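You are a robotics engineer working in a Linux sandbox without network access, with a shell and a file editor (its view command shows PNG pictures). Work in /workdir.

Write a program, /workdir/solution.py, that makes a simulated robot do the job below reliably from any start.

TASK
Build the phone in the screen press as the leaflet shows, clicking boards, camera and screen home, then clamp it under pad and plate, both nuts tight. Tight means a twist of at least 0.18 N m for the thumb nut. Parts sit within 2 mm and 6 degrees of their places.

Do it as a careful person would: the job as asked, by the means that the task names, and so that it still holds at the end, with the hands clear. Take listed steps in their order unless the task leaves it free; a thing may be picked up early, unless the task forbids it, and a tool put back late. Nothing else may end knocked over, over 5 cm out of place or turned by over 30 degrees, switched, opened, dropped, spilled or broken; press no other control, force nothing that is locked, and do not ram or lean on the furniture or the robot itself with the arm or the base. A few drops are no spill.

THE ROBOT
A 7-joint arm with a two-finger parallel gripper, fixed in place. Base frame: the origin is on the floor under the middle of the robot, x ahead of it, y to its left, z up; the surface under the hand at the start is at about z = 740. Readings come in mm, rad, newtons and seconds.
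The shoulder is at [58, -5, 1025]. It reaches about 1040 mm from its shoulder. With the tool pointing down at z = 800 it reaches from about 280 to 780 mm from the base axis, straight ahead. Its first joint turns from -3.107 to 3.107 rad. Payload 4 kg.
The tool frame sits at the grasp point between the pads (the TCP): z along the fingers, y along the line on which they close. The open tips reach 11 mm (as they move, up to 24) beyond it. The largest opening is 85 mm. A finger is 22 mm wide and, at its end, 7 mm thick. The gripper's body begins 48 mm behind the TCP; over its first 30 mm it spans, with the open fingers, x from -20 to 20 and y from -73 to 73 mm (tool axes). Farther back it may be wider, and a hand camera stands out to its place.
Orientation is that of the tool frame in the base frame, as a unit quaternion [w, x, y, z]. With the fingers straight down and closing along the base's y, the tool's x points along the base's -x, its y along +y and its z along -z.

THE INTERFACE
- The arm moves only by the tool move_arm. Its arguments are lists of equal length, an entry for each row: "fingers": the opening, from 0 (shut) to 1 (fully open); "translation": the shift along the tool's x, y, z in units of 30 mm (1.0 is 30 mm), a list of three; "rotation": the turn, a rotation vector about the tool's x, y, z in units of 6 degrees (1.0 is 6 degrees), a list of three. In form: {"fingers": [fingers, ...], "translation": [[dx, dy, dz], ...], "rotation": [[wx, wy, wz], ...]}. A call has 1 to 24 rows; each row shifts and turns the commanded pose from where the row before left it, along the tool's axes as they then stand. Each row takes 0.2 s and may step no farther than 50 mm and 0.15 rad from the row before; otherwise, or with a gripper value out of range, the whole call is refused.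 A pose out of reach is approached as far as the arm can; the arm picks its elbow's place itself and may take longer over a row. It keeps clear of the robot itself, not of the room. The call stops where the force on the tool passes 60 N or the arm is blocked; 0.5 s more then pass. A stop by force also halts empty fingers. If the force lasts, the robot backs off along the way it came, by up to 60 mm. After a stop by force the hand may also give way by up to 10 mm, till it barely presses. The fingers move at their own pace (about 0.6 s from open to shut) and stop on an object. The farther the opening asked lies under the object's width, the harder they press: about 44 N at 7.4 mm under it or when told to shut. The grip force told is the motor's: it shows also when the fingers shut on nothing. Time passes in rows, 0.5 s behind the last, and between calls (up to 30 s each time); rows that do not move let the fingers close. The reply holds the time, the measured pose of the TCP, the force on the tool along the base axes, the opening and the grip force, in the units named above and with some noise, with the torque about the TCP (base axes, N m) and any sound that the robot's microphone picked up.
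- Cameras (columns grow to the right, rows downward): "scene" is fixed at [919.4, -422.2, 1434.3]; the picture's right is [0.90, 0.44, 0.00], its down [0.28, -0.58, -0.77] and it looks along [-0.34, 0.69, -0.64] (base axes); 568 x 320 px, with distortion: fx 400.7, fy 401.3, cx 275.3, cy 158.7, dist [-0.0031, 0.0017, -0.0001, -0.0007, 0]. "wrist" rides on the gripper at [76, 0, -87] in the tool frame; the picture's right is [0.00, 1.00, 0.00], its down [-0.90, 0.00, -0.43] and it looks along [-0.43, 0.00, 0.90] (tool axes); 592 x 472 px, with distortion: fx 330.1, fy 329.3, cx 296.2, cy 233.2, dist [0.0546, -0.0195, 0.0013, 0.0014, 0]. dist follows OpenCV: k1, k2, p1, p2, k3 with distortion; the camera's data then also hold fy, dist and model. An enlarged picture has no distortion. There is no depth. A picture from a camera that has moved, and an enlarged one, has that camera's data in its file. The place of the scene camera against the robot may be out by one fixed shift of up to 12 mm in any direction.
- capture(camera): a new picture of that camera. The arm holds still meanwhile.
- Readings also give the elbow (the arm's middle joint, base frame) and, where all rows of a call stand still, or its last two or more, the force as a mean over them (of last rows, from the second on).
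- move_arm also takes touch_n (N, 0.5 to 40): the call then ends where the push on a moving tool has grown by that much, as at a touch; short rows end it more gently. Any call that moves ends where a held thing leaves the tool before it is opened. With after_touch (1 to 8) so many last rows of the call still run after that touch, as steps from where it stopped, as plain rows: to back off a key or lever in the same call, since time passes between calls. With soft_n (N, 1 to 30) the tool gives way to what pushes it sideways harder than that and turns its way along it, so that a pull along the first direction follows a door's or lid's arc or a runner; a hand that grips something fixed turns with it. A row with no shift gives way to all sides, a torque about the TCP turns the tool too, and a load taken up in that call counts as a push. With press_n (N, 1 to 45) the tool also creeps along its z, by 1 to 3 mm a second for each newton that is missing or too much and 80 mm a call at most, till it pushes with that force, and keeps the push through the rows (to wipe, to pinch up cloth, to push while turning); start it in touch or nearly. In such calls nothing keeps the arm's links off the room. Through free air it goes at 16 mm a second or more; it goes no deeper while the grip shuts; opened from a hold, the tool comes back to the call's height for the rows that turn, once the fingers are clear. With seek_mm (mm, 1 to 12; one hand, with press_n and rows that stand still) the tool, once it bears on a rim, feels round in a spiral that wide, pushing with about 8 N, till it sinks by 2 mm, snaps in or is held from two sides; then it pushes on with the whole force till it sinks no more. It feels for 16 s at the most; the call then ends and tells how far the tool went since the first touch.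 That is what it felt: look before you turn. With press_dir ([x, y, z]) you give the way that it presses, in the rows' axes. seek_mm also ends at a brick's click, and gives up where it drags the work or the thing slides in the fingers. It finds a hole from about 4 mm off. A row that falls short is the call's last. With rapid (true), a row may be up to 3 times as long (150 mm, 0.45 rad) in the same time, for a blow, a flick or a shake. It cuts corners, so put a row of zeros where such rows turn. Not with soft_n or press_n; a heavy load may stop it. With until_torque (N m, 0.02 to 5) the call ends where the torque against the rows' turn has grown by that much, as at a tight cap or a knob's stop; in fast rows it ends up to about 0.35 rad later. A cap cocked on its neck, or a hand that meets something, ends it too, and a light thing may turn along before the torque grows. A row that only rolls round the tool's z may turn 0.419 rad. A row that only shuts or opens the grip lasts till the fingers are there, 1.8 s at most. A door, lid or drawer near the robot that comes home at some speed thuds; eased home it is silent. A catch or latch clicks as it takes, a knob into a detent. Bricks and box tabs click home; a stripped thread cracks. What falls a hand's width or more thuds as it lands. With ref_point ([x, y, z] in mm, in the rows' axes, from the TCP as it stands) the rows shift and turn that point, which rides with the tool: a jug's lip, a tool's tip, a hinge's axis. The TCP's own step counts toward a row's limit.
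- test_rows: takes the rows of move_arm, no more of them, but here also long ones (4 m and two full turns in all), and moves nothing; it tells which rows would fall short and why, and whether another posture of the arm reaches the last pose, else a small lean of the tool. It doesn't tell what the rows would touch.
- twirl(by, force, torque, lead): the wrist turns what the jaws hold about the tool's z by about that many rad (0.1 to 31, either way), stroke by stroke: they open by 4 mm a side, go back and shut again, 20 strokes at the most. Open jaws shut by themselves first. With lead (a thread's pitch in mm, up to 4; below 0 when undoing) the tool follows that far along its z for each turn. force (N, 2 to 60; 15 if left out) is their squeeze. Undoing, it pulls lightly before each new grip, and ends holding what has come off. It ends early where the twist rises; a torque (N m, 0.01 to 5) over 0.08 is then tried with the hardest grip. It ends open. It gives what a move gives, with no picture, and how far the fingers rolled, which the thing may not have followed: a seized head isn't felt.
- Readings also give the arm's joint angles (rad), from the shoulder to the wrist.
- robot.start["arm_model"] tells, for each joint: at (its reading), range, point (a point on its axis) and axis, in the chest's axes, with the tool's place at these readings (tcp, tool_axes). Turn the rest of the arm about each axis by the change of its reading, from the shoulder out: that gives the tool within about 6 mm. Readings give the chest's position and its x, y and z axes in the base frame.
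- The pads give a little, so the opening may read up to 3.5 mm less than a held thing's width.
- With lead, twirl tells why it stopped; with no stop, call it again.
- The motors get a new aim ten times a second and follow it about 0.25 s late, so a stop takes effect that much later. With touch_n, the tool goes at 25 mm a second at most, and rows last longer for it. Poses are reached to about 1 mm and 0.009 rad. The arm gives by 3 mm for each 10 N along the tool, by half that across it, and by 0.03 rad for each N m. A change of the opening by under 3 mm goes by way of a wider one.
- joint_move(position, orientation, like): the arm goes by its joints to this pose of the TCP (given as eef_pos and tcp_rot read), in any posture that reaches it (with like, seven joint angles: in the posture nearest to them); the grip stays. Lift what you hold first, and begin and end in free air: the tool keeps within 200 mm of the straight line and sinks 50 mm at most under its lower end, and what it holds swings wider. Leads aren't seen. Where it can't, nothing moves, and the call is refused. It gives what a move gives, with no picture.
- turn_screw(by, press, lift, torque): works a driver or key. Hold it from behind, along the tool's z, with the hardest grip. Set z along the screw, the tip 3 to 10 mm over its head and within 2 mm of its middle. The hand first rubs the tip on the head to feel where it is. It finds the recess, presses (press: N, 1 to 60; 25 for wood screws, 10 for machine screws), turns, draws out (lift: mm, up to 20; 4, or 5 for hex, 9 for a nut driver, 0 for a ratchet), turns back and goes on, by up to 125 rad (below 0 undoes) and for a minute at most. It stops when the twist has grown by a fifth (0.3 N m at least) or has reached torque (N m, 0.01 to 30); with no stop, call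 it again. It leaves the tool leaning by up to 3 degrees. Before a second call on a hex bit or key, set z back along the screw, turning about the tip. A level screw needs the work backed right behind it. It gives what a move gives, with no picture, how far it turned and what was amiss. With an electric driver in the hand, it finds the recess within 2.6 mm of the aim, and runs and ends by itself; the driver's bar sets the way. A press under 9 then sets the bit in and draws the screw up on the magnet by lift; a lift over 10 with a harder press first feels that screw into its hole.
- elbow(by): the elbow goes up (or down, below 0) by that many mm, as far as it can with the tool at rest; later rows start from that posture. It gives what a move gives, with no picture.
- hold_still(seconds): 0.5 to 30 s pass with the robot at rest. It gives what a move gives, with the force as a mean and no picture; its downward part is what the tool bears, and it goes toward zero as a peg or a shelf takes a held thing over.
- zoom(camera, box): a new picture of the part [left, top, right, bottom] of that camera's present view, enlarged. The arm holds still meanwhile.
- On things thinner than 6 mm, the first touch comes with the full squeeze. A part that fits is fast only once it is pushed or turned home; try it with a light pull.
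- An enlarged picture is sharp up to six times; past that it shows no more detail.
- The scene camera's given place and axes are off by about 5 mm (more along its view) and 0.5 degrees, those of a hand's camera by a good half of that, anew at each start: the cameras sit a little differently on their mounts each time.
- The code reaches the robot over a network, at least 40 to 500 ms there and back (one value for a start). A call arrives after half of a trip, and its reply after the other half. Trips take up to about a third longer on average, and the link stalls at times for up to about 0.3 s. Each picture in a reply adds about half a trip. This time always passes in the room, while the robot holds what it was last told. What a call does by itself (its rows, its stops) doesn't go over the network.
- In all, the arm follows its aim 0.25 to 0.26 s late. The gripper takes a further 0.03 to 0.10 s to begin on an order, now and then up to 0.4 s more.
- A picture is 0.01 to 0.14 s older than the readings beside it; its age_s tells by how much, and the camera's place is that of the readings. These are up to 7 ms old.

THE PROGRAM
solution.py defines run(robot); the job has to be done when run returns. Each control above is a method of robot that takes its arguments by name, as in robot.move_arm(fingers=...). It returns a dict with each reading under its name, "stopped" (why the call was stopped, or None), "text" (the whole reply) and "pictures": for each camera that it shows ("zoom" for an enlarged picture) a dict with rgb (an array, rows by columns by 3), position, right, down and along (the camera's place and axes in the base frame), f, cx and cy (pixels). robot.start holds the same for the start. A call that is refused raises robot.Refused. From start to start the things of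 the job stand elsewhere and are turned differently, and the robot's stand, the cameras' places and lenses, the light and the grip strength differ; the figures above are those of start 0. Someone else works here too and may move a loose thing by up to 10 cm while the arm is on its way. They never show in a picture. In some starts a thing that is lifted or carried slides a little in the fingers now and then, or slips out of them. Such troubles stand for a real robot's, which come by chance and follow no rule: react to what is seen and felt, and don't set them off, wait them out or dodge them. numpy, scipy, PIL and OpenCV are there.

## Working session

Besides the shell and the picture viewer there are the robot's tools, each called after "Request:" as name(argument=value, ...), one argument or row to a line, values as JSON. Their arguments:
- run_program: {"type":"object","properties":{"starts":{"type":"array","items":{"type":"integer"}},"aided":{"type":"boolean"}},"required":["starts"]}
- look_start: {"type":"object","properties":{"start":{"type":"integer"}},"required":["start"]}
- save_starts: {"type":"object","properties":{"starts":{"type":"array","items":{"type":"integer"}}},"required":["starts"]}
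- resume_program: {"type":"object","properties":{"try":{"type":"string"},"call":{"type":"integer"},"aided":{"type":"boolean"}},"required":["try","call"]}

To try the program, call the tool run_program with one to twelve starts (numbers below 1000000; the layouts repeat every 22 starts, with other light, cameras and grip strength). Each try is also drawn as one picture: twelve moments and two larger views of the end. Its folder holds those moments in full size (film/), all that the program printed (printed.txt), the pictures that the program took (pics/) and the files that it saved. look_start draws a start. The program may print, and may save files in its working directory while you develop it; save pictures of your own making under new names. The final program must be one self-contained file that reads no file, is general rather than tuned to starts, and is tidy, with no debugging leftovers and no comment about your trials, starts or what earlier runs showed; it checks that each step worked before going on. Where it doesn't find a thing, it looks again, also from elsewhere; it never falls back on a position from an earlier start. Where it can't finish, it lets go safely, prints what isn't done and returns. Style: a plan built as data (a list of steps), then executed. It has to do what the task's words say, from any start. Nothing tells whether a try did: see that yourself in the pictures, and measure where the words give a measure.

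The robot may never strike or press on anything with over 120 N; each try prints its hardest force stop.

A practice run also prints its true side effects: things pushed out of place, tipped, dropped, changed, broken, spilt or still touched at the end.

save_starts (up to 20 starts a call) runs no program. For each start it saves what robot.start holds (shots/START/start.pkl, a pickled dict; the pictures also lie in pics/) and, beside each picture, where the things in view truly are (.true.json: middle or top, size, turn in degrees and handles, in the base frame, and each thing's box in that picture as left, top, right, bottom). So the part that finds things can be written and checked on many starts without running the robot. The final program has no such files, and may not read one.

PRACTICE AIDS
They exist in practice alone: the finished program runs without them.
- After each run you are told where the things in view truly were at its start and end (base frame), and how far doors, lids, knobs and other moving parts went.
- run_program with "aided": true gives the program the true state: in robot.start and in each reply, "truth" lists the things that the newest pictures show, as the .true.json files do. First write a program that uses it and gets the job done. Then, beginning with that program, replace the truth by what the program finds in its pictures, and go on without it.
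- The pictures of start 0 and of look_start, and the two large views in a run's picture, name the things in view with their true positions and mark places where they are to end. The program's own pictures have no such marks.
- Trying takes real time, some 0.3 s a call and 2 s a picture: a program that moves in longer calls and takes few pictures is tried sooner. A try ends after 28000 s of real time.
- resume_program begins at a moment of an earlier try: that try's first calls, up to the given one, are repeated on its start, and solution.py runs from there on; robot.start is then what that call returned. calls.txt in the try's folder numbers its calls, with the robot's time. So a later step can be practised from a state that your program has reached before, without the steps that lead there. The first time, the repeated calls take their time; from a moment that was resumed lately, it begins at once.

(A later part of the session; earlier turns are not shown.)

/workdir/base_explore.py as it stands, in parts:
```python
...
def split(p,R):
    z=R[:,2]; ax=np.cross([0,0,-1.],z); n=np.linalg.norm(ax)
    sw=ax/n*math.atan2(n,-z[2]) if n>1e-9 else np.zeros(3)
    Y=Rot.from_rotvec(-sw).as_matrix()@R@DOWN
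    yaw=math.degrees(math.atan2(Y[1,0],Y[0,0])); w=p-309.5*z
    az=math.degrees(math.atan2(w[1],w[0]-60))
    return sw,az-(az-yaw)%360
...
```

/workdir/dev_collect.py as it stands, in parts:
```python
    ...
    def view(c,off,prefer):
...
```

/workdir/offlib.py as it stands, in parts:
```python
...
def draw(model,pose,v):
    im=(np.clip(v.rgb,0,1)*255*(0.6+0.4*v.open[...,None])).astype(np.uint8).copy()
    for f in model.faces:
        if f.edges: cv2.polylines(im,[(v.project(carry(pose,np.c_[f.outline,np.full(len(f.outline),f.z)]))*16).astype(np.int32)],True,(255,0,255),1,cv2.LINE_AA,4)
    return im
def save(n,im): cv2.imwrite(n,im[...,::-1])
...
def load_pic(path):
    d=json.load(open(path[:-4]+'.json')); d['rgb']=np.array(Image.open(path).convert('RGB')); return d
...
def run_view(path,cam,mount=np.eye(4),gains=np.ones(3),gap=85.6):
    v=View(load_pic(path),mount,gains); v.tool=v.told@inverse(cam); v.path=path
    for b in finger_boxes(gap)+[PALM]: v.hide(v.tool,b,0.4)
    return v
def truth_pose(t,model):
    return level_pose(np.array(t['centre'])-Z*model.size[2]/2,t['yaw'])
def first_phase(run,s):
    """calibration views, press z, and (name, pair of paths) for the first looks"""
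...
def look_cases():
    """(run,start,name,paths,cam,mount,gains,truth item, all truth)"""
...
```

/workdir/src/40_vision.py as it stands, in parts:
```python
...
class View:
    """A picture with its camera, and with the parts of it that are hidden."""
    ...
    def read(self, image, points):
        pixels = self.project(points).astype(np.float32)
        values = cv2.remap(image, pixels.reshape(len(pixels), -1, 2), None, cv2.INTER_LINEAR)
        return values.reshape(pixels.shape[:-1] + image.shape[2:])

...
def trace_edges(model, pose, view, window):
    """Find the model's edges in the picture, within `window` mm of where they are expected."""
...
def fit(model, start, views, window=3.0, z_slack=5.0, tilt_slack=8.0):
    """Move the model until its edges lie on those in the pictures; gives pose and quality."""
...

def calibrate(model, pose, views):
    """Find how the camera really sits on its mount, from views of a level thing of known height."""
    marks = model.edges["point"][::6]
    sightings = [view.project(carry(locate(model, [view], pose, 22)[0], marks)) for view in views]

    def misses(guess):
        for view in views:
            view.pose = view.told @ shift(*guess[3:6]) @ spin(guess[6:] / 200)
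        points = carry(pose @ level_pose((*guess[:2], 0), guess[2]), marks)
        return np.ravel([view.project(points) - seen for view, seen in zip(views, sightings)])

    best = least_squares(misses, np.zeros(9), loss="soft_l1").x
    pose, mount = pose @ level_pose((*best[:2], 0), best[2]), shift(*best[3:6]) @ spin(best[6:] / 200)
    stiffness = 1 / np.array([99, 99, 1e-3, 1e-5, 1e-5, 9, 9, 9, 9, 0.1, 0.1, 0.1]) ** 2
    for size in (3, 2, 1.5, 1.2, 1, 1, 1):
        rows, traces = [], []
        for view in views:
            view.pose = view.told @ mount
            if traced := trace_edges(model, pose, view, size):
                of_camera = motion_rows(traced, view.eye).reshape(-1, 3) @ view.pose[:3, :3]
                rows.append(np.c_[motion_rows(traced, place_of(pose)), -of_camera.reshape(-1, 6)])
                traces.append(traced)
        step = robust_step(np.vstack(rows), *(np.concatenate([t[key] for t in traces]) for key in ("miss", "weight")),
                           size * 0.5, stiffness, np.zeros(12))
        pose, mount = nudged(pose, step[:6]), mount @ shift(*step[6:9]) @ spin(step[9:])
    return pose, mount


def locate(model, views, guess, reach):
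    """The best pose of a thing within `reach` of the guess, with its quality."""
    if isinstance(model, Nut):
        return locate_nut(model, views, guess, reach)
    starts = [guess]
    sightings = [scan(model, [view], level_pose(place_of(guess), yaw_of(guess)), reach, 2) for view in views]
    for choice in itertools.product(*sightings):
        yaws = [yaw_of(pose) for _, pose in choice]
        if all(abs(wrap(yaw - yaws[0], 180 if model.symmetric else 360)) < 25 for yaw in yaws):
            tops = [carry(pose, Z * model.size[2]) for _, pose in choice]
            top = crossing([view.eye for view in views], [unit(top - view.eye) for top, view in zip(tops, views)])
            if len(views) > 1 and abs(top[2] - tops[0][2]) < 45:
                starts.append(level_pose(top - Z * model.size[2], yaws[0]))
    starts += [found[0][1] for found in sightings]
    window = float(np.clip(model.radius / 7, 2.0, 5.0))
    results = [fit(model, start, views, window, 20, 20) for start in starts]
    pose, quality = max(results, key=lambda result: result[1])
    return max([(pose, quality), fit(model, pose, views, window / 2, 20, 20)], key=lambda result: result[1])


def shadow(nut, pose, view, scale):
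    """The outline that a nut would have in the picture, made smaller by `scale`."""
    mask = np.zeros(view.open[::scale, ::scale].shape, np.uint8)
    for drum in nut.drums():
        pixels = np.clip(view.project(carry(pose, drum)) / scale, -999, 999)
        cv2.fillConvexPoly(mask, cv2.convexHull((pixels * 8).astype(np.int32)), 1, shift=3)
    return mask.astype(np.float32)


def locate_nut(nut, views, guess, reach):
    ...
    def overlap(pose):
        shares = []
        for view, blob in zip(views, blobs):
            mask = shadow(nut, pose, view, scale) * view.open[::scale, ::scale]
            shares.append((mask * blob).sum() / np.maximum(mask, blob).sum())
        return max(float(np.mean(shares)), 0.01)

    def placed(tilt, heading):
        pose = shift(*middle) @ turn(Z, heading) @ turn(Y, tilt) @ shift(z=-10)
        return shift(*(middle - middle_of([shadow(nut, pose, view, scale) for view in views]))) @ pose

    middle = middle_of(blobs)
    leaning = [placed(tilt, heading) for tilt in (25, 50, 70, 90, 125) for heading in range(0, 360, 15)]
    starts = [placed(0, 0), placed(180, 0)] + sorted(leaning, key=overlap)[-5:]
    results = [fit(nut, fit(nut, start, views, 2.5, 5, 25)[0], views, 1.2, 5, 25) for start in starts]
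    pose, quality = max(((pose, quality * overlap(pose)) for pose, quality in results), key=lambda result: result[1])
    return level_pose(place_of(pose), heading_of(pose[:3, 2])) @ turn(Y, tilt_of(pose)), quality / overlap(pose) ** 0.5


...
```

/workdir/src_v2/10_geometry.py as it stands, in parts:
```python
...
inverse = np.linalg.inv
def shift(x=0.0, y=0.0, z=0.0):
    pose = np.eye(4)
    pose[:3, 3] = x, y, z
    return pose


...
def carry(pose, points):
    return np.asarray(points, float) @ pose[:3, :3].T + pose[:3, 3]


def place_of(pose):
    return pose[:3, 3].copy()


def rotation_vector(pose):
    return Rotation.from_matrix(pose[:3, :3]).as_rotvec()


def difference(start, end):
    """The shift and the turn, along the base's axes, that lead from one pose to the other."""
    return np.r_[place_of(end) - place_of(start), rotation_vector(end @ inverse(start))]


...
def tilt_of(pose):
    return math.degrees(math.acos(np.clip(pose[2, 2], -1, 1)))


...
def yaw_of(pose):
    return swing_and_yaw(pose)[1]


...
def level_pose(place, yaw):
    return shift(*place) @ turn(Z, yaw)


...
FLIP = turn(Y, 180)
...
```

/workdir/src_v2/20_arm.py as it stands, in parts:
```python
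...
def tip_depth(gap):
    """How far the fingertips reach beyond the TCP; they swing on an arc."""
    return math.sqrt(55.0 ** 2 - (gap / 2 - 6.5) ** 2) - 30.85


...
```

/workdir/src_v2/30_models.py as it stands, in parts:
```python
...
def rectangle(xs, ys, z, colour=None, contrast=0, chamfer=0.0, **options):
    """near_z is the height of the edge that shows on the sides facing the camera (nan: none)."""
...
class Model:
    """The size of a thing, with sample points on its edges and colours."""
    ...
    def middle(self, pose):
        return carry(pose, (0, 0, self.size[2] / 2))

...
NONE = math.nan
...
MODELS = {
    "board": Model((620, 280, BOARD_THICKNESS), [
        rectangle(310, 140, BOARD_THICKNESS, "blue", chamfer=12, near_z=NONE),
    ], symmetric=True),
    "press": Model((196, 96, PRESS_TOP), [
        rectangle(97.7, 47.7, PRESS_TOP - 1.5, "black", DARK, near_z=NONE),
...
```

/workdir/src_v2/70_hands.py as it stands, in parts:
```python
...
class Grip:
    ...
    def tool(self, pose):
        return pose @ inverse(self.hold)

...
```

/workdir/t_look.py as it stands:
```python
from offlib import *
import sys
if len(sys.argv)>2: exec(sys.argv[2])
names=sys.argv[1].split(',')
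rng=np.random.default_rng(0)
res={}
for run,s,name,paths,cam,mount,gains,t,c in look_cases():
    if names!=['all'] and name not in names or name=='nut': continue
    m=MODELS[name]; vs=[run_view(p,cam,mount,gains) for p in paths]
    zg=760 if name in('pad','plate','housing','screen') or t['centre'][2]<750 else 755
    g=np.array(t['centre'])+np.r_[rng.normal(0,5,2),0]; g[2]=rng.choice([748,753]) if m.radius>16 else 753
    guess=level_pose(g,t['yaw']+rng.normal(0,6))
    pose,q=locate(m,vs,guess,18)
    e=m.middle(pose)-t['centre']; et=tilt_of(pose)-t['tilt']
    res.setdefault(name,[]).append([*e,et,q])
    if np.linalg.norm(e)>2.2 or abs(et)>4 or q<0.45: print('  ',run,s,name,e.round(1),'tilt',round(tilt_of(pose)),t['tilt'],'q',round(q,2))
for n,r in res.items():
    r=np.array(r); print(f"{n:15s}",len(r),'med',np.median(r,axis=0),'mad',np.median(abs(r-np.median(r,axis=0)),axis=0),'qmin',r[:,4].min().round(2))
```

```bash
cd /workdir && cat > t_show.py <<'EOF'
from offlib import *
import sys
want=[tuple(a.split(':')) for a in sys.argv[1:]]
ims=[]
for run,s,name,paths,cam,mount,gains,t,c in look_cases():
    if (run,str(s),name) in want:
        m=MODELS[name]; vs=[run_view(p,cam,mount,gains) for p in paths]
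        pose,q=locate(m,vs,level_pose((*t['centre'][:2],753),t['yaw']),18)
        tp,tq=fit(m,truth_pose(t,m),vs,2,20,20)
        print(run,s,name,t['centre'],'q',round(q,2),m.middle(pose)-t['centre'],'true-start',round(tq,2),m.middle(tp)-t['centre'],tilt_of(tp))
        ims+=[cv2.resize(draw(m,pose,v),(400,320)) for v in vs]
while len(ims)%4: ims.append(ims[0]*0)
save('v/m1.png',np.vstack([np.hstack(ims[k:k+4]) for k in range(0,len(ims),4)]))
EOF
python t_show.py 018:0:battery 020:0:battery 020:3:battery 019:3:battery
```

```text
018 0 battery [438.0, 437.0, 758.0] q 0.7 [ 0.19 -0.6   0.54] true-start 0.7 [ 0.2  -0.6   0.55] 0.5801693651991529
019 3 battery [407.0, 428.0, 758.0] q 0.78 [ 0.14 -1.    0.61] true-start 0.78 [ 0.14 -1.    0.61] 0.3347199394917539
020 0 battery [438.0, 437.0, 758.0] q 0.69 [ 0.17 -0.39  0.47] true-start 0.69 [ 0.17 -0.39  0.47] 0.39438663825176484
020 3 battery [407.0, 428.0, 758.0] q 0.8 [ 0.12 -0.87  0.46] true-start 0.8 [ 0.12 -0.86  0.46] 0.3878204907685834
```

View /workdir/v/m1.png

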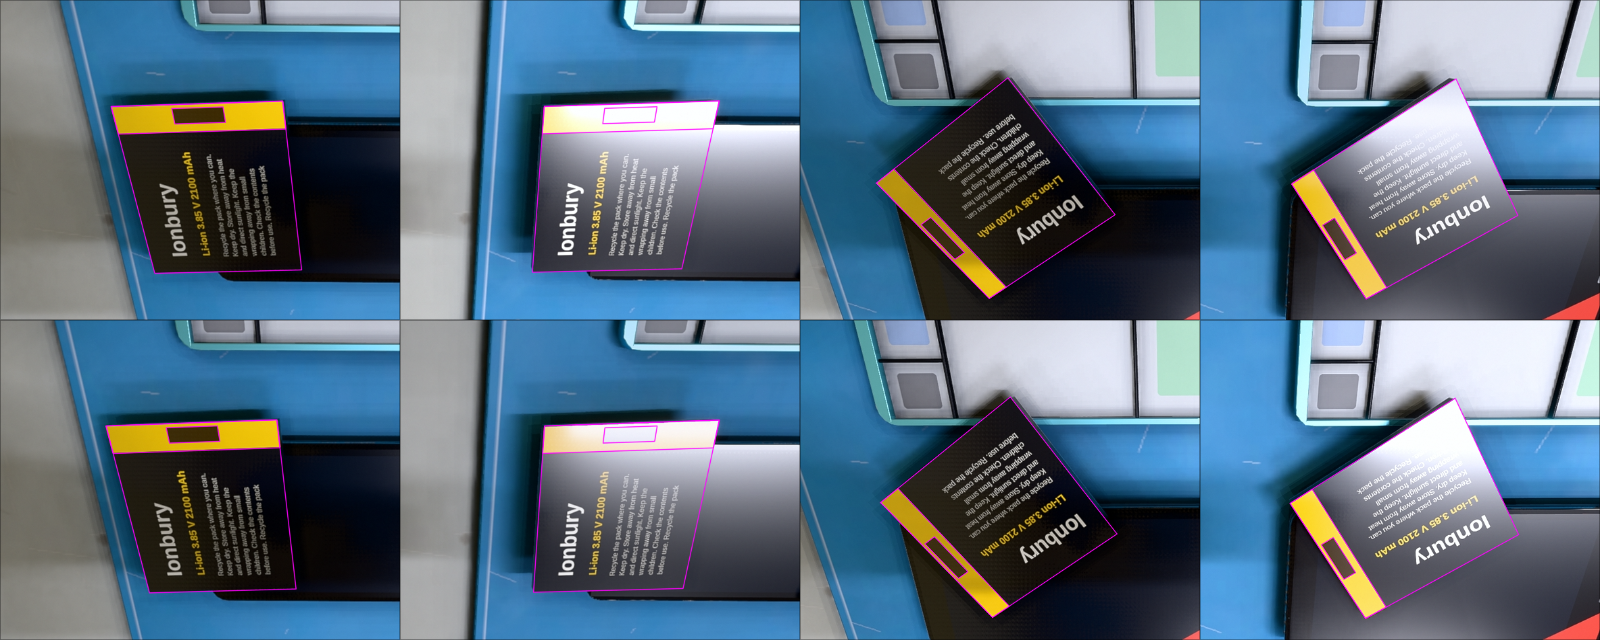

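```bash
cd /workdir && python - <<'EOF'
p='src/40_vision.py'; s=open(p).read()
old=s[s.index("    results = [fit(model, start, views, window, 20, 20) for start in starts]\n    pose, quality = max(results, key=lambda result: result[1])\n    return max([(pose"):s.index("def shadow")]
new='''    pose, quality = best_of(fit(model, start, views, window, 20, 20) for start in starts)
    sight = np.mean([view.eye for view in views], axis=0) - place_of(pose)
    rises = (0, 4, -4, 8, -8) if quality < 0.65 else ()
    starts = [pose] + [level_pose(place_of(pose) + sight * rise / sight[2], yaw_of(pose)) for rise in rises]
    return best_of([(pose, quality)] + [fit(model, start, views, window * 0.6, 20, 20) for start in starts])


'''
s=s.replace(old,new)
s=s.replace('''def calibrate(model''','''def best_of(results):
    return max(results, key=lambda result: result[1])


def calibrate(model''')
s=s.replace("pose, quality = max(((pose, quality * overlap(pose)) for pose, quality in results), key=lambda result: result[1])","pose, quality = best_of((pose, quality * overlap(pose)) for pose, quality in results)")
open(p,'w').write(s)
EOF
time python t_look.py battery,screen,"main board",housing 2>&1 | tail -60;  python t_look.py pad,plate 'MODELS["pad"]=Model((118, 52, 8), [rectangle(59, 26, 8, "yellow",near_z=0)], symmetric=True)'; python t_look.py pad 'MODELS["pad"]=Model((118, 52, 8), [rectangle(59, 26, 8, "yellow",near_z=NONE)], symmetric=True)'
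```

```text
   018 2 screen [-3.3  2.  -2.9] tilt 3 0 q 0.27
   019 2 screen [ 3.5 -1.2  4.3] tilt 2 0 q 0.26
   020 0 battery [-1.6  1.7 -7.2] tilt 14 0 q 0.37
battery         17 med [-0.31 -0.21  0.25  0.4   0.84] mad [0.4  0.65 0.3  0.38 0.06] qmin 0.37
main board      17 med [-0.32 -0.63 -0.    0.3   0.79] mad [0.38 0.25 0.07 0.47 0.03] qmin 0.69
housing         17 med [-0.05 -0.34 -0.29  0.23  0.85] mad [0.22 0.26 0.22 0.07 0.05] qmin 0.58
screen          17 med [-0.49 -0.45  0.13  0.85  0.69] mad [0.23 0.25 0.28 0.16 0.06] qmin 0.26
   019 3 pad [-0.1 -1.1  2.4] tilt 10 0 q 0.66
   019 7 pad [-0.9 -0.8  3.9] tilt 12 0 q 0.55
   020 7 pad [-2.  -1.8 -2.2] tilt 6 0 q 0.54
plate           12 med [-0.36 -0.18 -0.06  1.39  0.88] mad [0.14 0.37 0.23 0.22 0.02] qmin 0.81
pad             15 med [-0.18 -0.81 -0.53  1.22  0.73] mad [0.22 0.3  0.22 0.88 0.08] qmin 0.54
pad             15 med [-0.15 -0.7  -0.69  0.32  0.95] mad [0.38 0.24 0.14 0.13 0.02] qmin 0.83
real	0m25.364s
user	0m23.606s
sys	0m1.260s
```

```bash
cd /workdir && for r in 018_start0 018_start2 018_start4 019_start1 019_start3 019_start6 019_start7 019_start8; do echo "## $r"; awk '/== seat \(pad/{f=1} /== seat \(plate/{f=0} f' runs/$r/printed.txt | grep -E "gauge|down|check pad|pick|closed|base" | cut -c1-150; done; head -30 runs/019_start1/calls.txt; ls runs/019_start1/pics | head
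```

```text
## 018_start0
  pick pad q 0.92 moved [-0.27  0.01 -0.  ] skew 0.0 slant 30.84 cost 3.5
   closed 52.0 25.4 [-0.14  0.    0.23] [ 0.06 -0.08  0.09]
  pick pad q 0.98 moved [-0.18  0.34 -0.  ] skew 0.0 slant 0.26 cost 0.0
   closed 52.1 24.8 [ 0.07  0.   -0.02] [ 0.03 -0.16  0.12]
   gauge q 0.91 [ 0.33  0.75  0.01 -0.23  0.07  0.03] err [-0.7  0.  -0.2] yaw -0 tilt 0/0
   base press q 0.88 [-0.37  0.09 -0.02] lack 0
   down [-0.17 -0.67 -0.51] slack 1.5 [-0.3  0.   1. ]
   check pad q 0.77 [0.71 0.69 0.  ]
## 018_start2
  pick pad q 0.91 moved [ 0.16  0.77 -0.  ] skew 0.0 slant 15.0 cost 1.5
   closed 52.3 18.1 [ 0.08  0.   -0.1 ] [-0.22  0.02  0.08]
   gauge q 0.91 [-0.09  0.5  -0.04  0.05 -0.9  -0.16] err [-0.9 -0.4 -0.4] yaw 0 tilt 1/2
   base press q 0.82 [0.02 0.13 0.03] lack 0
   down [-0.44  0.75  0.2 ] slack 1.5 [-0.9  0.   1.3]
   check pad q 0.85 [-0.03  0.52 -0.12]
## 018_start4
  pick pad q 0.92 moved [-0.07  0.28 -0.  ] skew 0.0 slant 24.62 cost 2.5
   closed 52.1 19.4 [-0.73 -0.    0.54] [ 0.1  -0.53  0.85]
  pick pad q 0.84 moved [-0.32  0.28 -0.  ] skew 0.0 slant 0.0 cost 0.0
   closed 52.1 19.6 [-0.01 -0.    0.23] [ 0.17 -0.2   0.04]
   gauge q 0.86 [ 0.54  1.14  0.   -0.05 -0.57 -0.13] err [-0.5 -1.   0.2] yaw 0 tilt 1/0
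   base press q 0.86 [-0.51  0.11 -0.03] lack 0
   down [ 0.24 -1.04  0.2 ] slack 1.5 [ 0.8  0.2 -0.1]
   check pad q 0.82 [ 0.34  1.89 -0.31]
  pick pad q 0.84 moved [ 0.47 -0.54  0.  ] skew 0.0 slant 0.0 cost 0.0
   closed 52.0 19.5 [-0.54  0.   -0.37] [-0.01 -0.27  0.03]
   gauge q 0.83 [-0.07  0.78 -0.05  0.1  -0.74  0.17] err [ 0.5 -1.2 -0.2] yaw -0 tilt 1/0
   base press q 0.85 [-0.28  0.42 -0.08] lack 0
   down [-0.09  0.03  0.34] slack 1.5 [-0.6 -0.4  1.3]
   check pad q 0.78 [-0.37 -0.1   0.18]
## 019_start1
## 019_start3
  pick pad q 0.77 moved [-0.02 -0.23 -0.  ] skew 0.0 slant 0.0 cost 0.0
   closed 52.0 18.0 [ 0.28 -0.   -0.45] [-0.11  0.34  0.07]
   gauge q 0.75 [ 0.9   0.28  0.06 -0.24 -0.14 -0.03] err [ 1.5 -1.5  0.6] yaw 0 tilt 0/0
   base press q 0.82 [-0.08  0.45  0.01] lack 0
   down [-0.08  0.08 -0.16] slack 1.5 [-0.5  0.7  0.3]
   check pad q 0.72 [-0.29  0.66  0.03]
## 019_start6
  pick pad q 0.81 moved [-0.11  0.07 -0.  ] skew 0.0 slant 25.0 cost 2.5
   closed 51.9 16.6 [-0.75 -0.    0.45] [-0.02  0.23  0.07]
  pick pad q 0.69 moved [-0.13 -0.9  -0.  ] skew 0.0 slant 0.0 cost 0.0
   closed 52.0 17.6 [ 0.11  0.   -0.06] [0.12 0.02 0.12]
   gauge q 0.85 [ 0.84  0.92  0.05 -0.22 -0.45 -0.14] err [ 0.4 -1.5 -0.5] yaw 0 tilt 0/0
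   base press q 0.88 [-0.5  -0.08  0.08] lack 0
   down [-0.08 -0.1  -0.05] slack 1.5 [ 0.9 -0.7  1.6]
   check pad q 0.75 [-0.23  1.66 -0.01]
  pick pad q 0.76 moved [ 0.4  -1.39 -0.  ] skew 0.0 slant 0.0 cost 0.0
   closed 52.0 17.0 [-0.17 -0.    0.44] [ 0.2   0.13 -0.04]
   gauge q 0.75 [ 0.01  0.63  0.08  0.11 -0.26 -0.22] err [ 0.7 -1.8 -0.1] yaw 0 tilt 0/0
   base press q 0.89 [-0.58 -0.04 -0.03] lack 0
   down [0.28 0.04 0.02] slack 1.5 [ 1.  -0.4  0.1]
   check pad q 0.75 [-0.61  1.45  0.08]
## 019_start7
  pick pad q 0.6 moved [-1.14  1.04 -0.  ] skew 0.0 slant 15.0 cost 3.3
   closed 51.8 19.4 [ 0.25  0.   -0.44] [0.1  0.1  0.11]
   gauge q 0.87 [-1.38 -0.49  0.42  0.09 -0.42  0.18] err [-1.   0.3 -0.7] yaw -0 tilt 0/0
   base press q 0.87 [ 0.01  0.01 -0.07] lack 0
   down [-0.18 -0.92 -0.48] slack 1.5 [0.3 0.2 1.6]
   check pad q 0.83 [0.66 0.59 0.11]
## 019_start8
  pick pad q 0.02 moved [ 0.79 -0.55 -0.  ] skew 0.0 slant 0.0 cost 0.0
  pick pad q 0.65 moved [ 0.07 -0.   -0.  ] skew 0.0 slant 0.0 cost 0.0
   closed 52.3 19.2 [ 0.96  0.   -0.17] [-0.25 -0.35 -0.05]
   gauge q 0.94 [ 0.59  0.46  0.04  0.11 -0.05  0.23] err [ 0.3 -1.8 -0.4] yaw -1 tilt 0/0
   base press q 0.9 [ 0.34  0.16 -0.01] lack 0
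   down [ 0.07  0.76 -0.34] slack 1.5 [0.1 0.1 0.8]
   check pad q 0.79 [-0.71  1.27 -0.13]
1 1.2 s move_arm
2 1.3 s capture
3 6.0 s move_arm
4 6.1 s capture
5 9.2 s move_arm
6 9.3 s capture
7 11.6 s move_arm
8 11.7 s capture
9 18.1 s move_arm
10 18.9 s move_arm
11 19.0 s capture
12 22.8 s move_arm
13 22.9 s capture
14 26.0 s move_arm
15 26.1 s capture
16 28.4 s move_arm
17 28.5 s capture
18 32.3 s move_arm
19 32.4 s zoom
20 34.2 s move_arm
21 34.3 s zoom
22 38.4 s move_arm
23 38.5 s zoom
24 40.3 s move_arm
25 40.6 s zoom
26 44.0 s move_arm
27 44.1 s zoom
28 46.6 s move_arm
29 46.7 s zoom
30 48.6 s move_arm
000_scene.json
000_scene.png
000_wrist.json
000_wrist.png
002_scene.json
002_scene.png
004_wrist.json
004_wrist.png
007_wrist.json
007_wrist.png
```

```bash
cd /workdir && python - <<'EOF'
import glob,re,numpy as np
np.set_printoptions(precision=2,suppress=True,linewidth=170)
G={};C={};D={}
for f in sorted(glob.glob('runs/01[89]_start*/printed.txt')+glob.glob('runs/020_start*/printed.txt')):
    cur=None
    for l in open(f):
        m=re.match(r'== (?:seat|run down) \((.*)\)',l)
        if m: cur=m[1].rstrip(' 12')
        nums=lambda s:[float(x) for x in re.findall(r'-?\d+\.?\d*(?:e-?\d+)?',s)]
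        if l.startswith('   gauge q'):
            v=nums(l.split('err')[0].split(' at ')[0]); G.setdefault(cur,[]).append(v[:7])
        if l.startswith(f'   check {cur} q'):
            v=nums(l.split(' q ')[1]); 
            C.setdefault(cur,[]).append([v[0],(v[1]-v[2])/1.414,(v[1]+v[2])/1.414,v[3]])
        if l.startswith('   down'):
            D.setdefault(cur,[]).append(nums(l)[:3])
for k in G:
    g=np.array(G[k]); print(f"{k:15s} n{len(g)} gauge med",np.median(g,axis=0),'sd',g.std(axis=0)[1:3],end=' ')
    if k in C: c=np.array(C[k]); print('check',np.median(c,axis=0),c.std(axis=0)[1:3],end='')
    print(' down sd',np.array(D[k]).std(axis=0))
EOF
```

```text
housing         n17 gauge med [ 0.79 -0.13  0.44 -0.05 -0.01  0.04  0.11] sd [2.11 0.87] check [ 0.8   0.17  0.2  -0.03] [0.3  0.35] down sd [0.29 0.19 1.24]
main board      n12 gauge med [ 0.69 -0.43  0.4  -0.02 -0.1  -0.65 -0.11] sd [1.7  0.69] check [ 0.66  0.19  0.01 -0.02] [0.22 0.03] down sd [0.29 0.36 0.6 ]
card reader     n11 gauge med [ 0.86 -0.4   0.11  0.   -0.03  0.39  0.37] sd [0.5  0.43] check [ 0.72 -0.1   0.3   0.23] [0.28 0.22] down sd [0.26 0.2  0.32]
camera          n11 gauge med [ 0.78 -0.74  0.18 -0.01  0.01 -0.17 -0.53] sd [0.72 0.75] check [ 0.77 -0.02  0.12 -0.18] [0.13 0.07] down sd [0.33 0.3  0.43]
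charging board  n11 gauge med [ 0.76 -0.47  0.4   0.   -0.17  0.25  0.14] sd [0.42 0.62] check [0.7  0.01 0.05 0.32] [0.26 0.08] down sd [0.41 0.23 0.22]
motor           n9 gauge med [ 0.82 -0.11  0.13  0.    0.09  0.23 -0.38] sd [0.36 0.8 ] check [ 0.75 -0.13  0.28  0.04] [0.31 0.18] down sd [0.33 0.45 0.48]
speaker         n9 gauge med [ 0.66 -0.34 -0.41  0.   -0.21 -0.15  0.2 ] sd [0.29 0.41] check [ 0.84 -0.21 -0.42  0.08] [0.28 0.36] down sd [0.42 0.25 0.23]
battery         n9 gauge med [ 0.82 -0.12  0.36 -0.05 -0.14  0.02  0.01] sd [2.03 0.36] check [ 0.6   0.08 -0.49  0.11] [0.28 0.26] down sd [0.27 0.39 1.15]
screen          n14 gauge med [ 0.64 -0.21  0.71  0.03 -0.38  0.06 -0.03] sd [0.3  0.33] check [ 0.52 -0.02  0.23 -0.09] [0.36 0.37] down sd [0.25 0.46 0.34]
pad             n15 gauge med [ 0.85  0.43  0.63  0.05  0.05 -0.42 -0.03] sd [1.62 0.43] check [ 0.78 -0.54  0.59  0.  ] [0.59 0.55] down sd [0.26 0.63 0.36]
plate           n13 gauge med [ 0.87  0.03  0.6  -0.01  0.42 -0.36 -0.01] sd [0.48 0.34] check [ 0.64  0.25 -0.06  0.01] [0.47 0.61] down sd [0.47 0.4  0.97]
nut             n26 gauge med [ 0.71 -0.24  0.07 -0.02  0.03 -0.67  0.02] sd [0.37 0.47]  down sd [0.34 0.33 0.26]
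```

```bash
cd /workdir && cat >> offlib.py <<'EOF'
def indexed(run,s):
    """log lines with their zoom pictures"""
    d=f'/workdir/runs/{run}_start{s}'
    zs=sorted(glob.glob(d+'/pics/*_zoom.png'),key=lambda p:int(os.path.basename(p).split('_')[0]))
    k=6; out=[]; step=None
    for l in open(d+'/printed.txt'):
        if l.startswith('=='): step=l[3:].split(' t=')[0]
        for key,n in (('  look',2),('  pick',1),('   gauge',1),('   base',1),('  review',2),('   nut on stud',2),('  comb',2)):
            if l.startswith(key): out.append((step,l.strip(),zs[k:k+n])); k+=n
    return out,k,len(zs)
_mounts={}
def mount_of(run,s):
    for c in look_cases():
        if c[:2]==(run,s): return c[4:7]
EOF
cat > t_pad.py <<'EOF'
from offlib import *
import sys
ims=[]
for run,s in [('018',0),('018',4),('019',6),('019',8),('019',3),('018',2)]:
    L,k,n=indexed(run,s); cam,mount,gains=mount_of(run,s)
    for step,l,ps in L:
        if step=='seat (pad)' and l.startswith('gauge') and ps:
            v=run_view(ps[0],cam,mount,gains,52.0)
            out=[]
            for nz in (None,NONE):
                m=Model((118,52,8),[rectangle(59,26,8,"yellow",near_z=nz)],symmetric=True)
                start=v.tool@shift(z=tip_depth(52)+2.5)@FLIP
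                pose,q=fit(m,start,[v],2.0,0.2,2.0)
                out+=[difference(inverse(v.tool)@start,inverse(v.tool)@pose)*(1,1,1,57,57,57),round(q,2)]
            t=trace_edges(m,pose,v,2); loc=carry(inverse(v.tool),t['point'])
            print(run,s,k,n,*out)
            ims.append(cv2.resize(draw(m,pose,v),(592,472))); break
save('v/m1.png',np.vstack([np.hstack(ims[k:k+3]) for k in (0,3)]))
EOF
python t_pad.py
```

```text
018 0 145 145 [ 0.4  -0.15 -0.05 -0.24  0.01 -0.03] 0.91 [ 0.06 -0.15 -0.04 -0.12  0.22 -0.02] 0.92
018 4 157 157 [ 0.76 -0.25  0.05  0.12 -0.34 -0.07] 0.88 [ 0.33 -0.25  0.07  0.06 -0.05 -0.06] 0.88
019 6 168 170 [ 1.31 -0.23  0.03 -0.15 -0.38  0.01] 0.89 [ 0.64 -0.2   0.08 -0.18  0.1  -0.01] 0.92
019 8 154 156 [ 1.24 -0.46  0.06  0.17 -0.16  0.13] 0.92 [-0.09 -0.47  0.06  0.29 -0.11  0.12] 0.0
019 3 143 153 [-0.43 -0.45 -0.04 -0.17 -0.91 -0.07] 0.9 [-1.39 -0.51  0.02 -0.12 -0.24 -0.  ] 0.96
018 2 147 147 [ 0.92  0.76  0.25  0.42 -0.26 -1.56] 0.2 [ 0.41  0.77  0.11  0.42 -0.22 -1.58] 0.0
```

View /workdir/v/m1.png

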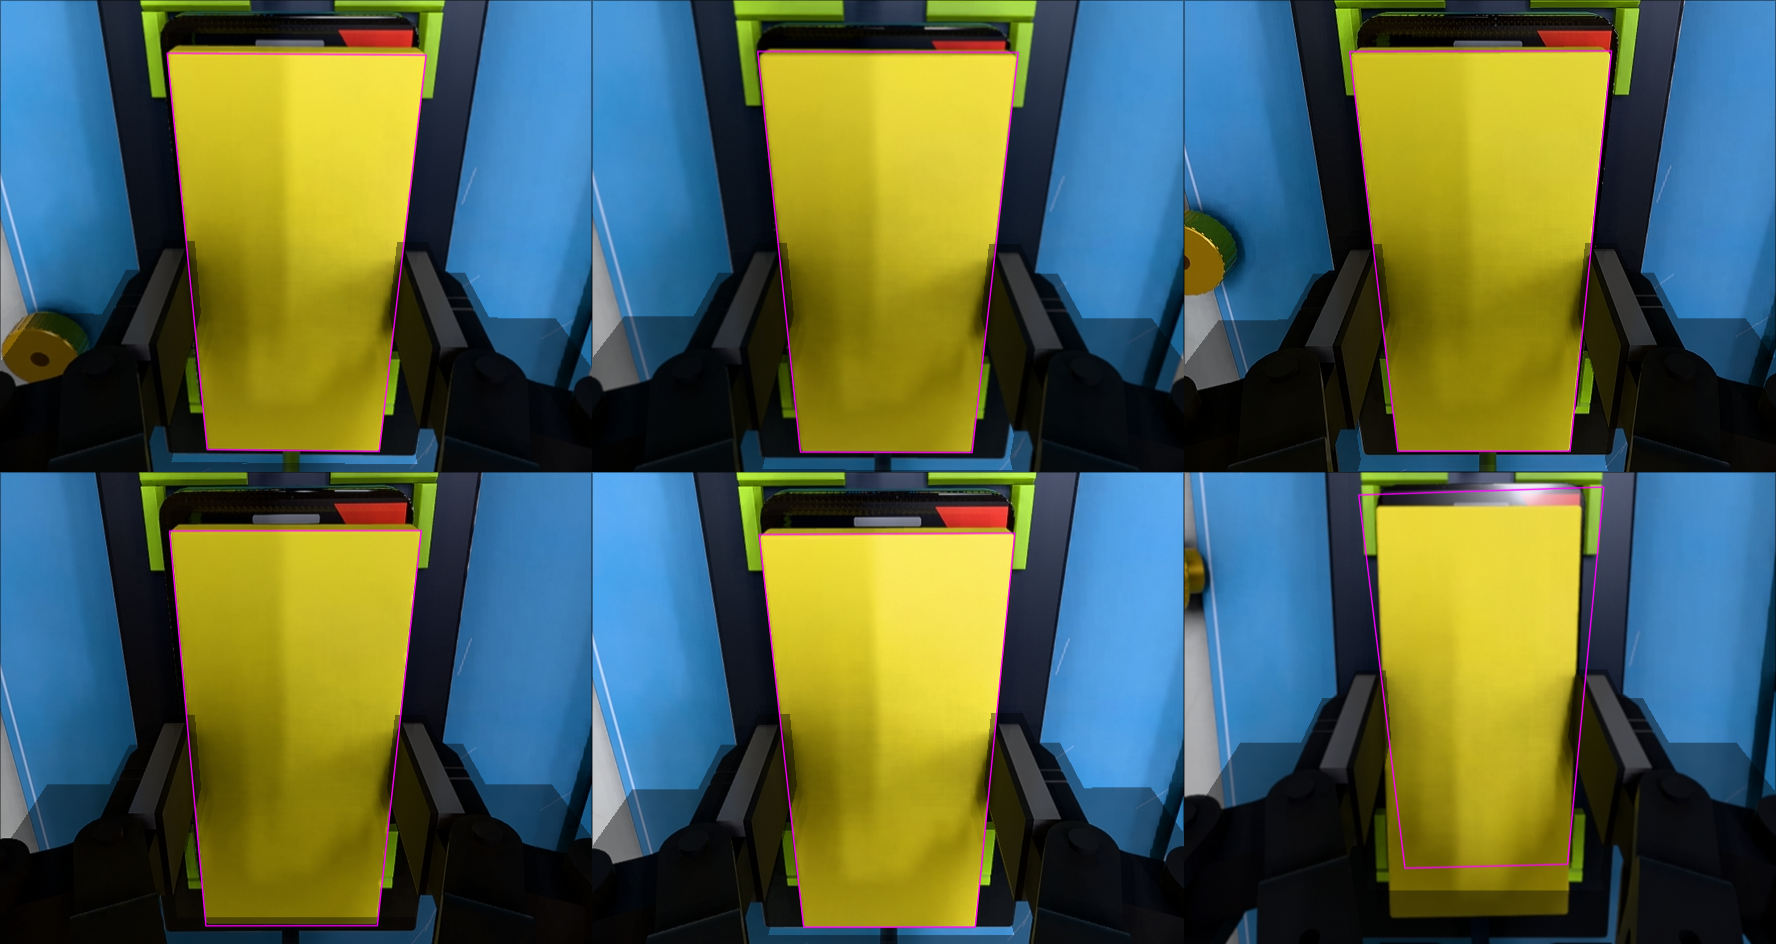

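```bash
cd /workdir && cat > t_mv.py <<'EOF'
from offlib import *
for run,s in [('018',0),('018',4),('019',6),('019',8)]:
    L,k,n=indexed(run,s); cam,mount,gains=mount_of(run,s)
    print(run,s,'mount',place_of(mount),np.degrees(rotation_vector(mount)),first_phase(run,s)['line'].split('mount')[1])
    for (step,l,ps),(_,l2,ps2) in zip(L,L[1:]):
        if l.startswith('gauge') and ps2:
            a,b=(View(load_pic(p[0])).told@inverse(cam) for p in (ps,ps2))
            print('  ',step,place_of(inverse(a)@b),np.degrees(rotation_vector(inverse(a)@b)),l[6:55])
EOF
python t_mv.py | head -60; cat runs/018_start0/pics/$(ls runs/018_start0/pics | grep zoom.json | tail -1)
```

```text
018 0 mount [-0.04  1.06 -1.65] [-0.03 -0.14 -0.44]  [-0.04  1.04 -1.65] [-0.04 -0.14 -0.44]
   seat (housing) [0. 0. 0.] [-0.  0.  0.] q 0.86 [-0.13  0.63 -0.03 -0.01  0.08  0.03] err 
   seat (main board) [ 0.07 -0.08  0.  ] [ 0. -0.  0.] q 0.71 [-0.26  0.6  -0.02 -0.99 -0.69 -0.14] err 
   seat (card reader) [ 0.08 -0.07 -0.09] [0.   0.01 0.  ] q 0.87 [-0.1   0.51  0.   -0.    0.55  0.1 ] err 
   seat (camera) [0. 0. 0.] [-0. -0. -0.] q 0.83 [-0.88  0.27 -0.01 -0.04 -0.32  0.24] err 
   seat (charging board) [-0.01  0.    0.09] [-0.   -0.01  0.  ] q 0.7 [-0.8   0.4   0.01 -0.38  1.73  0.74] err [
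   seat (motor) [-0.07 -0.07  0.1 ] [ 0. -0. -0.] q 0.8 [-0.11  0.01 -0.   -0.04  0.31  0.5 ] err [
   seat (speaker) [ 0.   -0.01  0.  ] [0. 0. 0.] q 0.7 [ 0.07  0.22  0.   -0.29 -0.05  0.81] err [
   seat (battery) [0.06 0.08 0.09] [-0.01 -0.01 -0.  ] q 0.82 [-0.25  0.16 -0.05 -0.09  0.06  0.04] err 
   seat (screen) [0.01 0.01 0.  ] [ 0.    0.   -0.01] q 0.71 [-0.02  0.66  0.06 -0.66  0.06 -0.07] err 
   seat (pad) [ 0.   -0.01  0.  ] [ 0.01  0.   -0.  ] q 0.91 [ 0.33  0.75  0.01 -0.23  0.07  0.03] err 
   seat (plate) [0.06 0.07 0.09] [-0.01 -0.01  0.01] q 0.87 [-0.86 -0.23 -0.02  0.29 -0.25  0.23] err 
   run down (nut 1) [-0.01 -0.    0.19] [-0.   -0.01  0.  ] q 0.8 [ 1.09  0.44 -0.02  0.12 -0.14  0.02] err [
   run down (nut 2) [-0.06  0.12  0.27] [-0.01 -0.02 -0.01] q 0.47 [-0.27  0.7  -0.01  0.02 -0.46 -0.01] err 
018 4 mount [-0.13  1.94  1.88] [-0.    0.15 -0.33]  [-0.09  1.95  1.88] [-0.01  0.15 -0.33]
   seat (housing) [ 0.06 -0.07 -0.01] [-0.01 -0.    0.01] q 0.79 [0.18 0.66 0.01 0.03 0.02 0.15] err [-0.  
   seat (main board) [-0.01 -0.    0.09] [ 0.01 -0.01 -0.  ] q 0.74 [-0.31  0.27 -0.02 -0.3  -0.96  0.01] err 
   seat (card reader) [ 0.08  0.07 -0.19] [-0.    0.01  0.  ] q 0.85 [-0.02  0.46  0.   -0.03  0.49  0.03] err 
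   seat (camera) [-0.  -0.  -0.1] [ 0. -0.  0.] q 0.72 [-0.57  0.13 -0.01  0.05  0.1  -1.75] err 
   seat (charging board) [ 0.01 -0.01 -0.09] [0.   0.01 0.  ] q 0.81 [-0.23  0.7   0.   -0.46  0.59  0.64] err 
   seat (motor) [ 0.09 -0.06 -0.19] [-0.01  0.01 -0.  ] q 0.69 [-0.46  0.27 -0.   -0.02  0.54 -0.44] err 
   seat (speaker) [-0.1   0.47  0.27] [ 0.01 -0.02  0.01] q 0.68 [-0.34 -0.02 -0.    0.01 -0.35  0.03] err 
   seat (battery) [-0.07 -0.09 -0.1 ] [ 0.01 -0.    0.  ] q 0.81 [-0.12  1.04 -0.05 -0.14  0.02 -0.09] err 
   seat (screen) [-0.   -0.02 -0.2 ] [0.01 0.   0.  ] q 0.6 [-0.12  1.01  0.03 -0.46  0.01 -0.37] err [
   seat (pad) [-0.  -0.   0.1] [-0.   -0.    0.01] q 0.86 [ 0.54  1.14  0.   -0.05 -0.57 -0.13] err 
   seat (pad) [ 0.01 -0.15 -0.19] [ 0.01  0.01 -0.01] q 0.83 [-0.07  0.78 -0.05  0.1  -0.74  0.17] err 
   seat (plate) [0.08 0.23 0.01] [-0.01  0.01  0.  ] q 0.87 [ 0.48  0.52 -0.02  0.42 -0.44  0.03] err 
   run down (nut 1) [ 0.14 -0.14 -0.  ] [-0.01 -0.    0.01] q 0.75 [-0.02  0.56 -0.02 -0.06 -0.65 -0.02] err 
   run down (nut 2) [-0.03  0.19  0.27] [-0.01 -0.02 -0.03] q 0.73 [-0.18 -0.14 -0.02 -0.03 -1.16  0.02] err 
019 6 mount [1.33 1.24 0.38] [-0.18  0.03  0.15]  [1.33 1.24 0.38] [-0.18  0.03  0.15]
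   seat (housing) [-0.    0.02  0.1 ] [-0.01 -0.    0.  ] q 0.84 [-0.28  0.78  0.08 -0.1   0.06  0.11] err 
   seat (main board) [-0.01  0.   -0.01] [-0.   -0.01  0.  ] q 0.68 [-0.51  0.21 -0.02  0.32 -0.87 -0.15] err 
   seat (main board) [-0.14  0.    0.1 ] [-0. -0.  0.] q 0.6 [ 0.78  0.78  0.04 -0.5   2.11  0.12] err [
   seat (card reader) [-0.01  0.    0.09] [-0.   -0.01  0.  ] q 0.88 [-0.83  0.15  0.   -0.03  0.5   0.82] err 
   seat (camera) [-0.01  0.01 -0.01] [-0.   -0.01 -0.  ] q 0.78 [-0.78  0.2  -0.01 -0.04 -0.17 -0.53] err 
   seat (charging board) [ 0.02  0.   -0.18] [-0.    0.01  0.  ] q 0.82 [-0.21  0.42 -0.    0.    0.13  0.14] err 
   seat (motor) [-0.1   0.08  0.17] [-0.01 -0.02  0.  ] q 0.83 [ 0.46 -0.02  0.01  0.09  0.14 -0.38] err 
   seat (speaker) [ 0.09  0.22 -0.18] [-0.01  0.01  0.  ] q 0.63 [-0.66 -0.55  0.   -0.07 -0.11  0.12] err 
   seat (battery) [0.   0.01 0.1 ] [-0.01  0.    0.  ] q 0.81 [-0.05  0.46 -0.05 -0.17 -0.08  0.04] err 
   seat (screen) [-0.    0.01  0.1 ] [-0. -0. -0.] q 0.72 [-0.5   0.71 -0.03 -0.66 -0.23  0.01] err 
   seat (pad) [-0.07 -0.08  0.  ] [ 0.01  0.   -0.01] q 0.85 [ 0.84  0.92  0.05 -0.22 -0.45 -0.14] err 
   seat (pad) [0.   0.02 0.1 ] [-0.01  0.   -0.  ] q 0.75 [ 0.01  0.63  0.08  0.11 -0.26 -0.22] err 
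   seat (plate) [-0.01 -0.01 -0.11] [ 0.01 -0.01 -0.  ] q 0.91 [-1.16  0.75 -0.    0.29 -0.21 -0.06] err 
   run down (nut 1) [ 0.1  -0.02  0.  ] [ 0.01  0.   -0.01] q 0.77 [ 0.05  0.09 -0.02  0.08 -0.29 -0.03] err 
   run down (nut 2) [ 0.03  0.32 -0.19] [-0.01  0.01  0.01] q 0.68 [-0.65 -0.03 -0.03 -0.15 -0.82  0.14] err 
019 8 mount [-2.14  2.39 -9.17] [-0.05 -0.31  0.16]  [-2.14  2.38 -9.16] [-0.05 -0.31  0.16]
   seat (housing) [ 0.05 -0.07  0.18] [-0.01 -0.01  0.01] q 0.77 [ 0.31  0.48 -0.    0.2   0.19 -0.11] err 
   seat (main board) [ 0.08  0.06 -0.19] [0.   0.01 0.01] q 0.72 [-1.78  0.59 -0.03 -0.1  -0.99 -0.  ] err 
   seat (card reader) [ 0.01  0.01 -0.09] [-0.01  0.01  0.  ] q 0.88 [-0.08  0.61  0.   -0.13  0.27  0.37] err 
   seat (camera) [ 0.01  0.01 -0.19] [-0.01  0.01 -0.  ] q 0.85 [-0.95  0.62 -0.01 -0.   -0.46 -0.27] err 
   seat (charging board) [ 0.01  0.02 -0.19] [-0.01  0.01 -0.01] q 0.76 [-0.87  0.69 -0.01  0.07 -0.02 -0.01] err 
   seat (motor) [-0.09 -0.05 -0.11] [ 0.   -0.01 -0.02] q 0.86 [-0.    0.31 -0.    0.1   0.18 -0.45] err 
   seat (speaker) [-0.36  0.37  0.29] [-0.   -0.01 -0.01] q 0.66 [-0.57 -0.39 -0.   -0.39 -0.35  1.04] err 
   seat (battery) [ 0.07 -0.06  0.1 ] [-0.01 -0.    0.  ] q 0.84 [ 0.35  0.8  -0.04 -0.29  0.05  0.05] err 
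   seat (screen) [ 0.14 -0.   -0.  ] [-0. -0.  0.] q 0.73 [-0.47  0.85  0.03 -0.1   0.12 -0.17] err 
   seat (pad) [ 0.   -0.18 -0.2 ] [0.02 0.   0.01] q 0.94 [ 0.59  0.46  0.04  0.11 -0.05  0.23] err 
   seat (plate) [-0.01  0.16 -0.01] [-0.02 -0.01  0.  ] q 0.87 [ 0.45  1.26  0.03  0.47 -0.73 -0.19] err 
   run down (nut 1) [0.12 0.33 0.18] [-0.03 -0.01 -0.01] q 0.64 [-1.01 -0.43 -0.03 -0.07 -1.47  0.19] err 
   run down (nut 2) [0.33 0.06 0.08] [ 0.01 -0.02 -0.  ] q 0.74 [-0.29  0.3  -0.02  0.04 -0.62  0.05] err 
{"position": [783.8, 206.0, 969.5], "right": [0.7071, -0.7071, 0.0021], "down": [-0.6382, -0.6369, 0.4325], "along": [-0.3045, -0.3072, -0.9017], "f": 1665.7, "cx": 869.2, "cy": 521.1, "age_s": 0.04}
```

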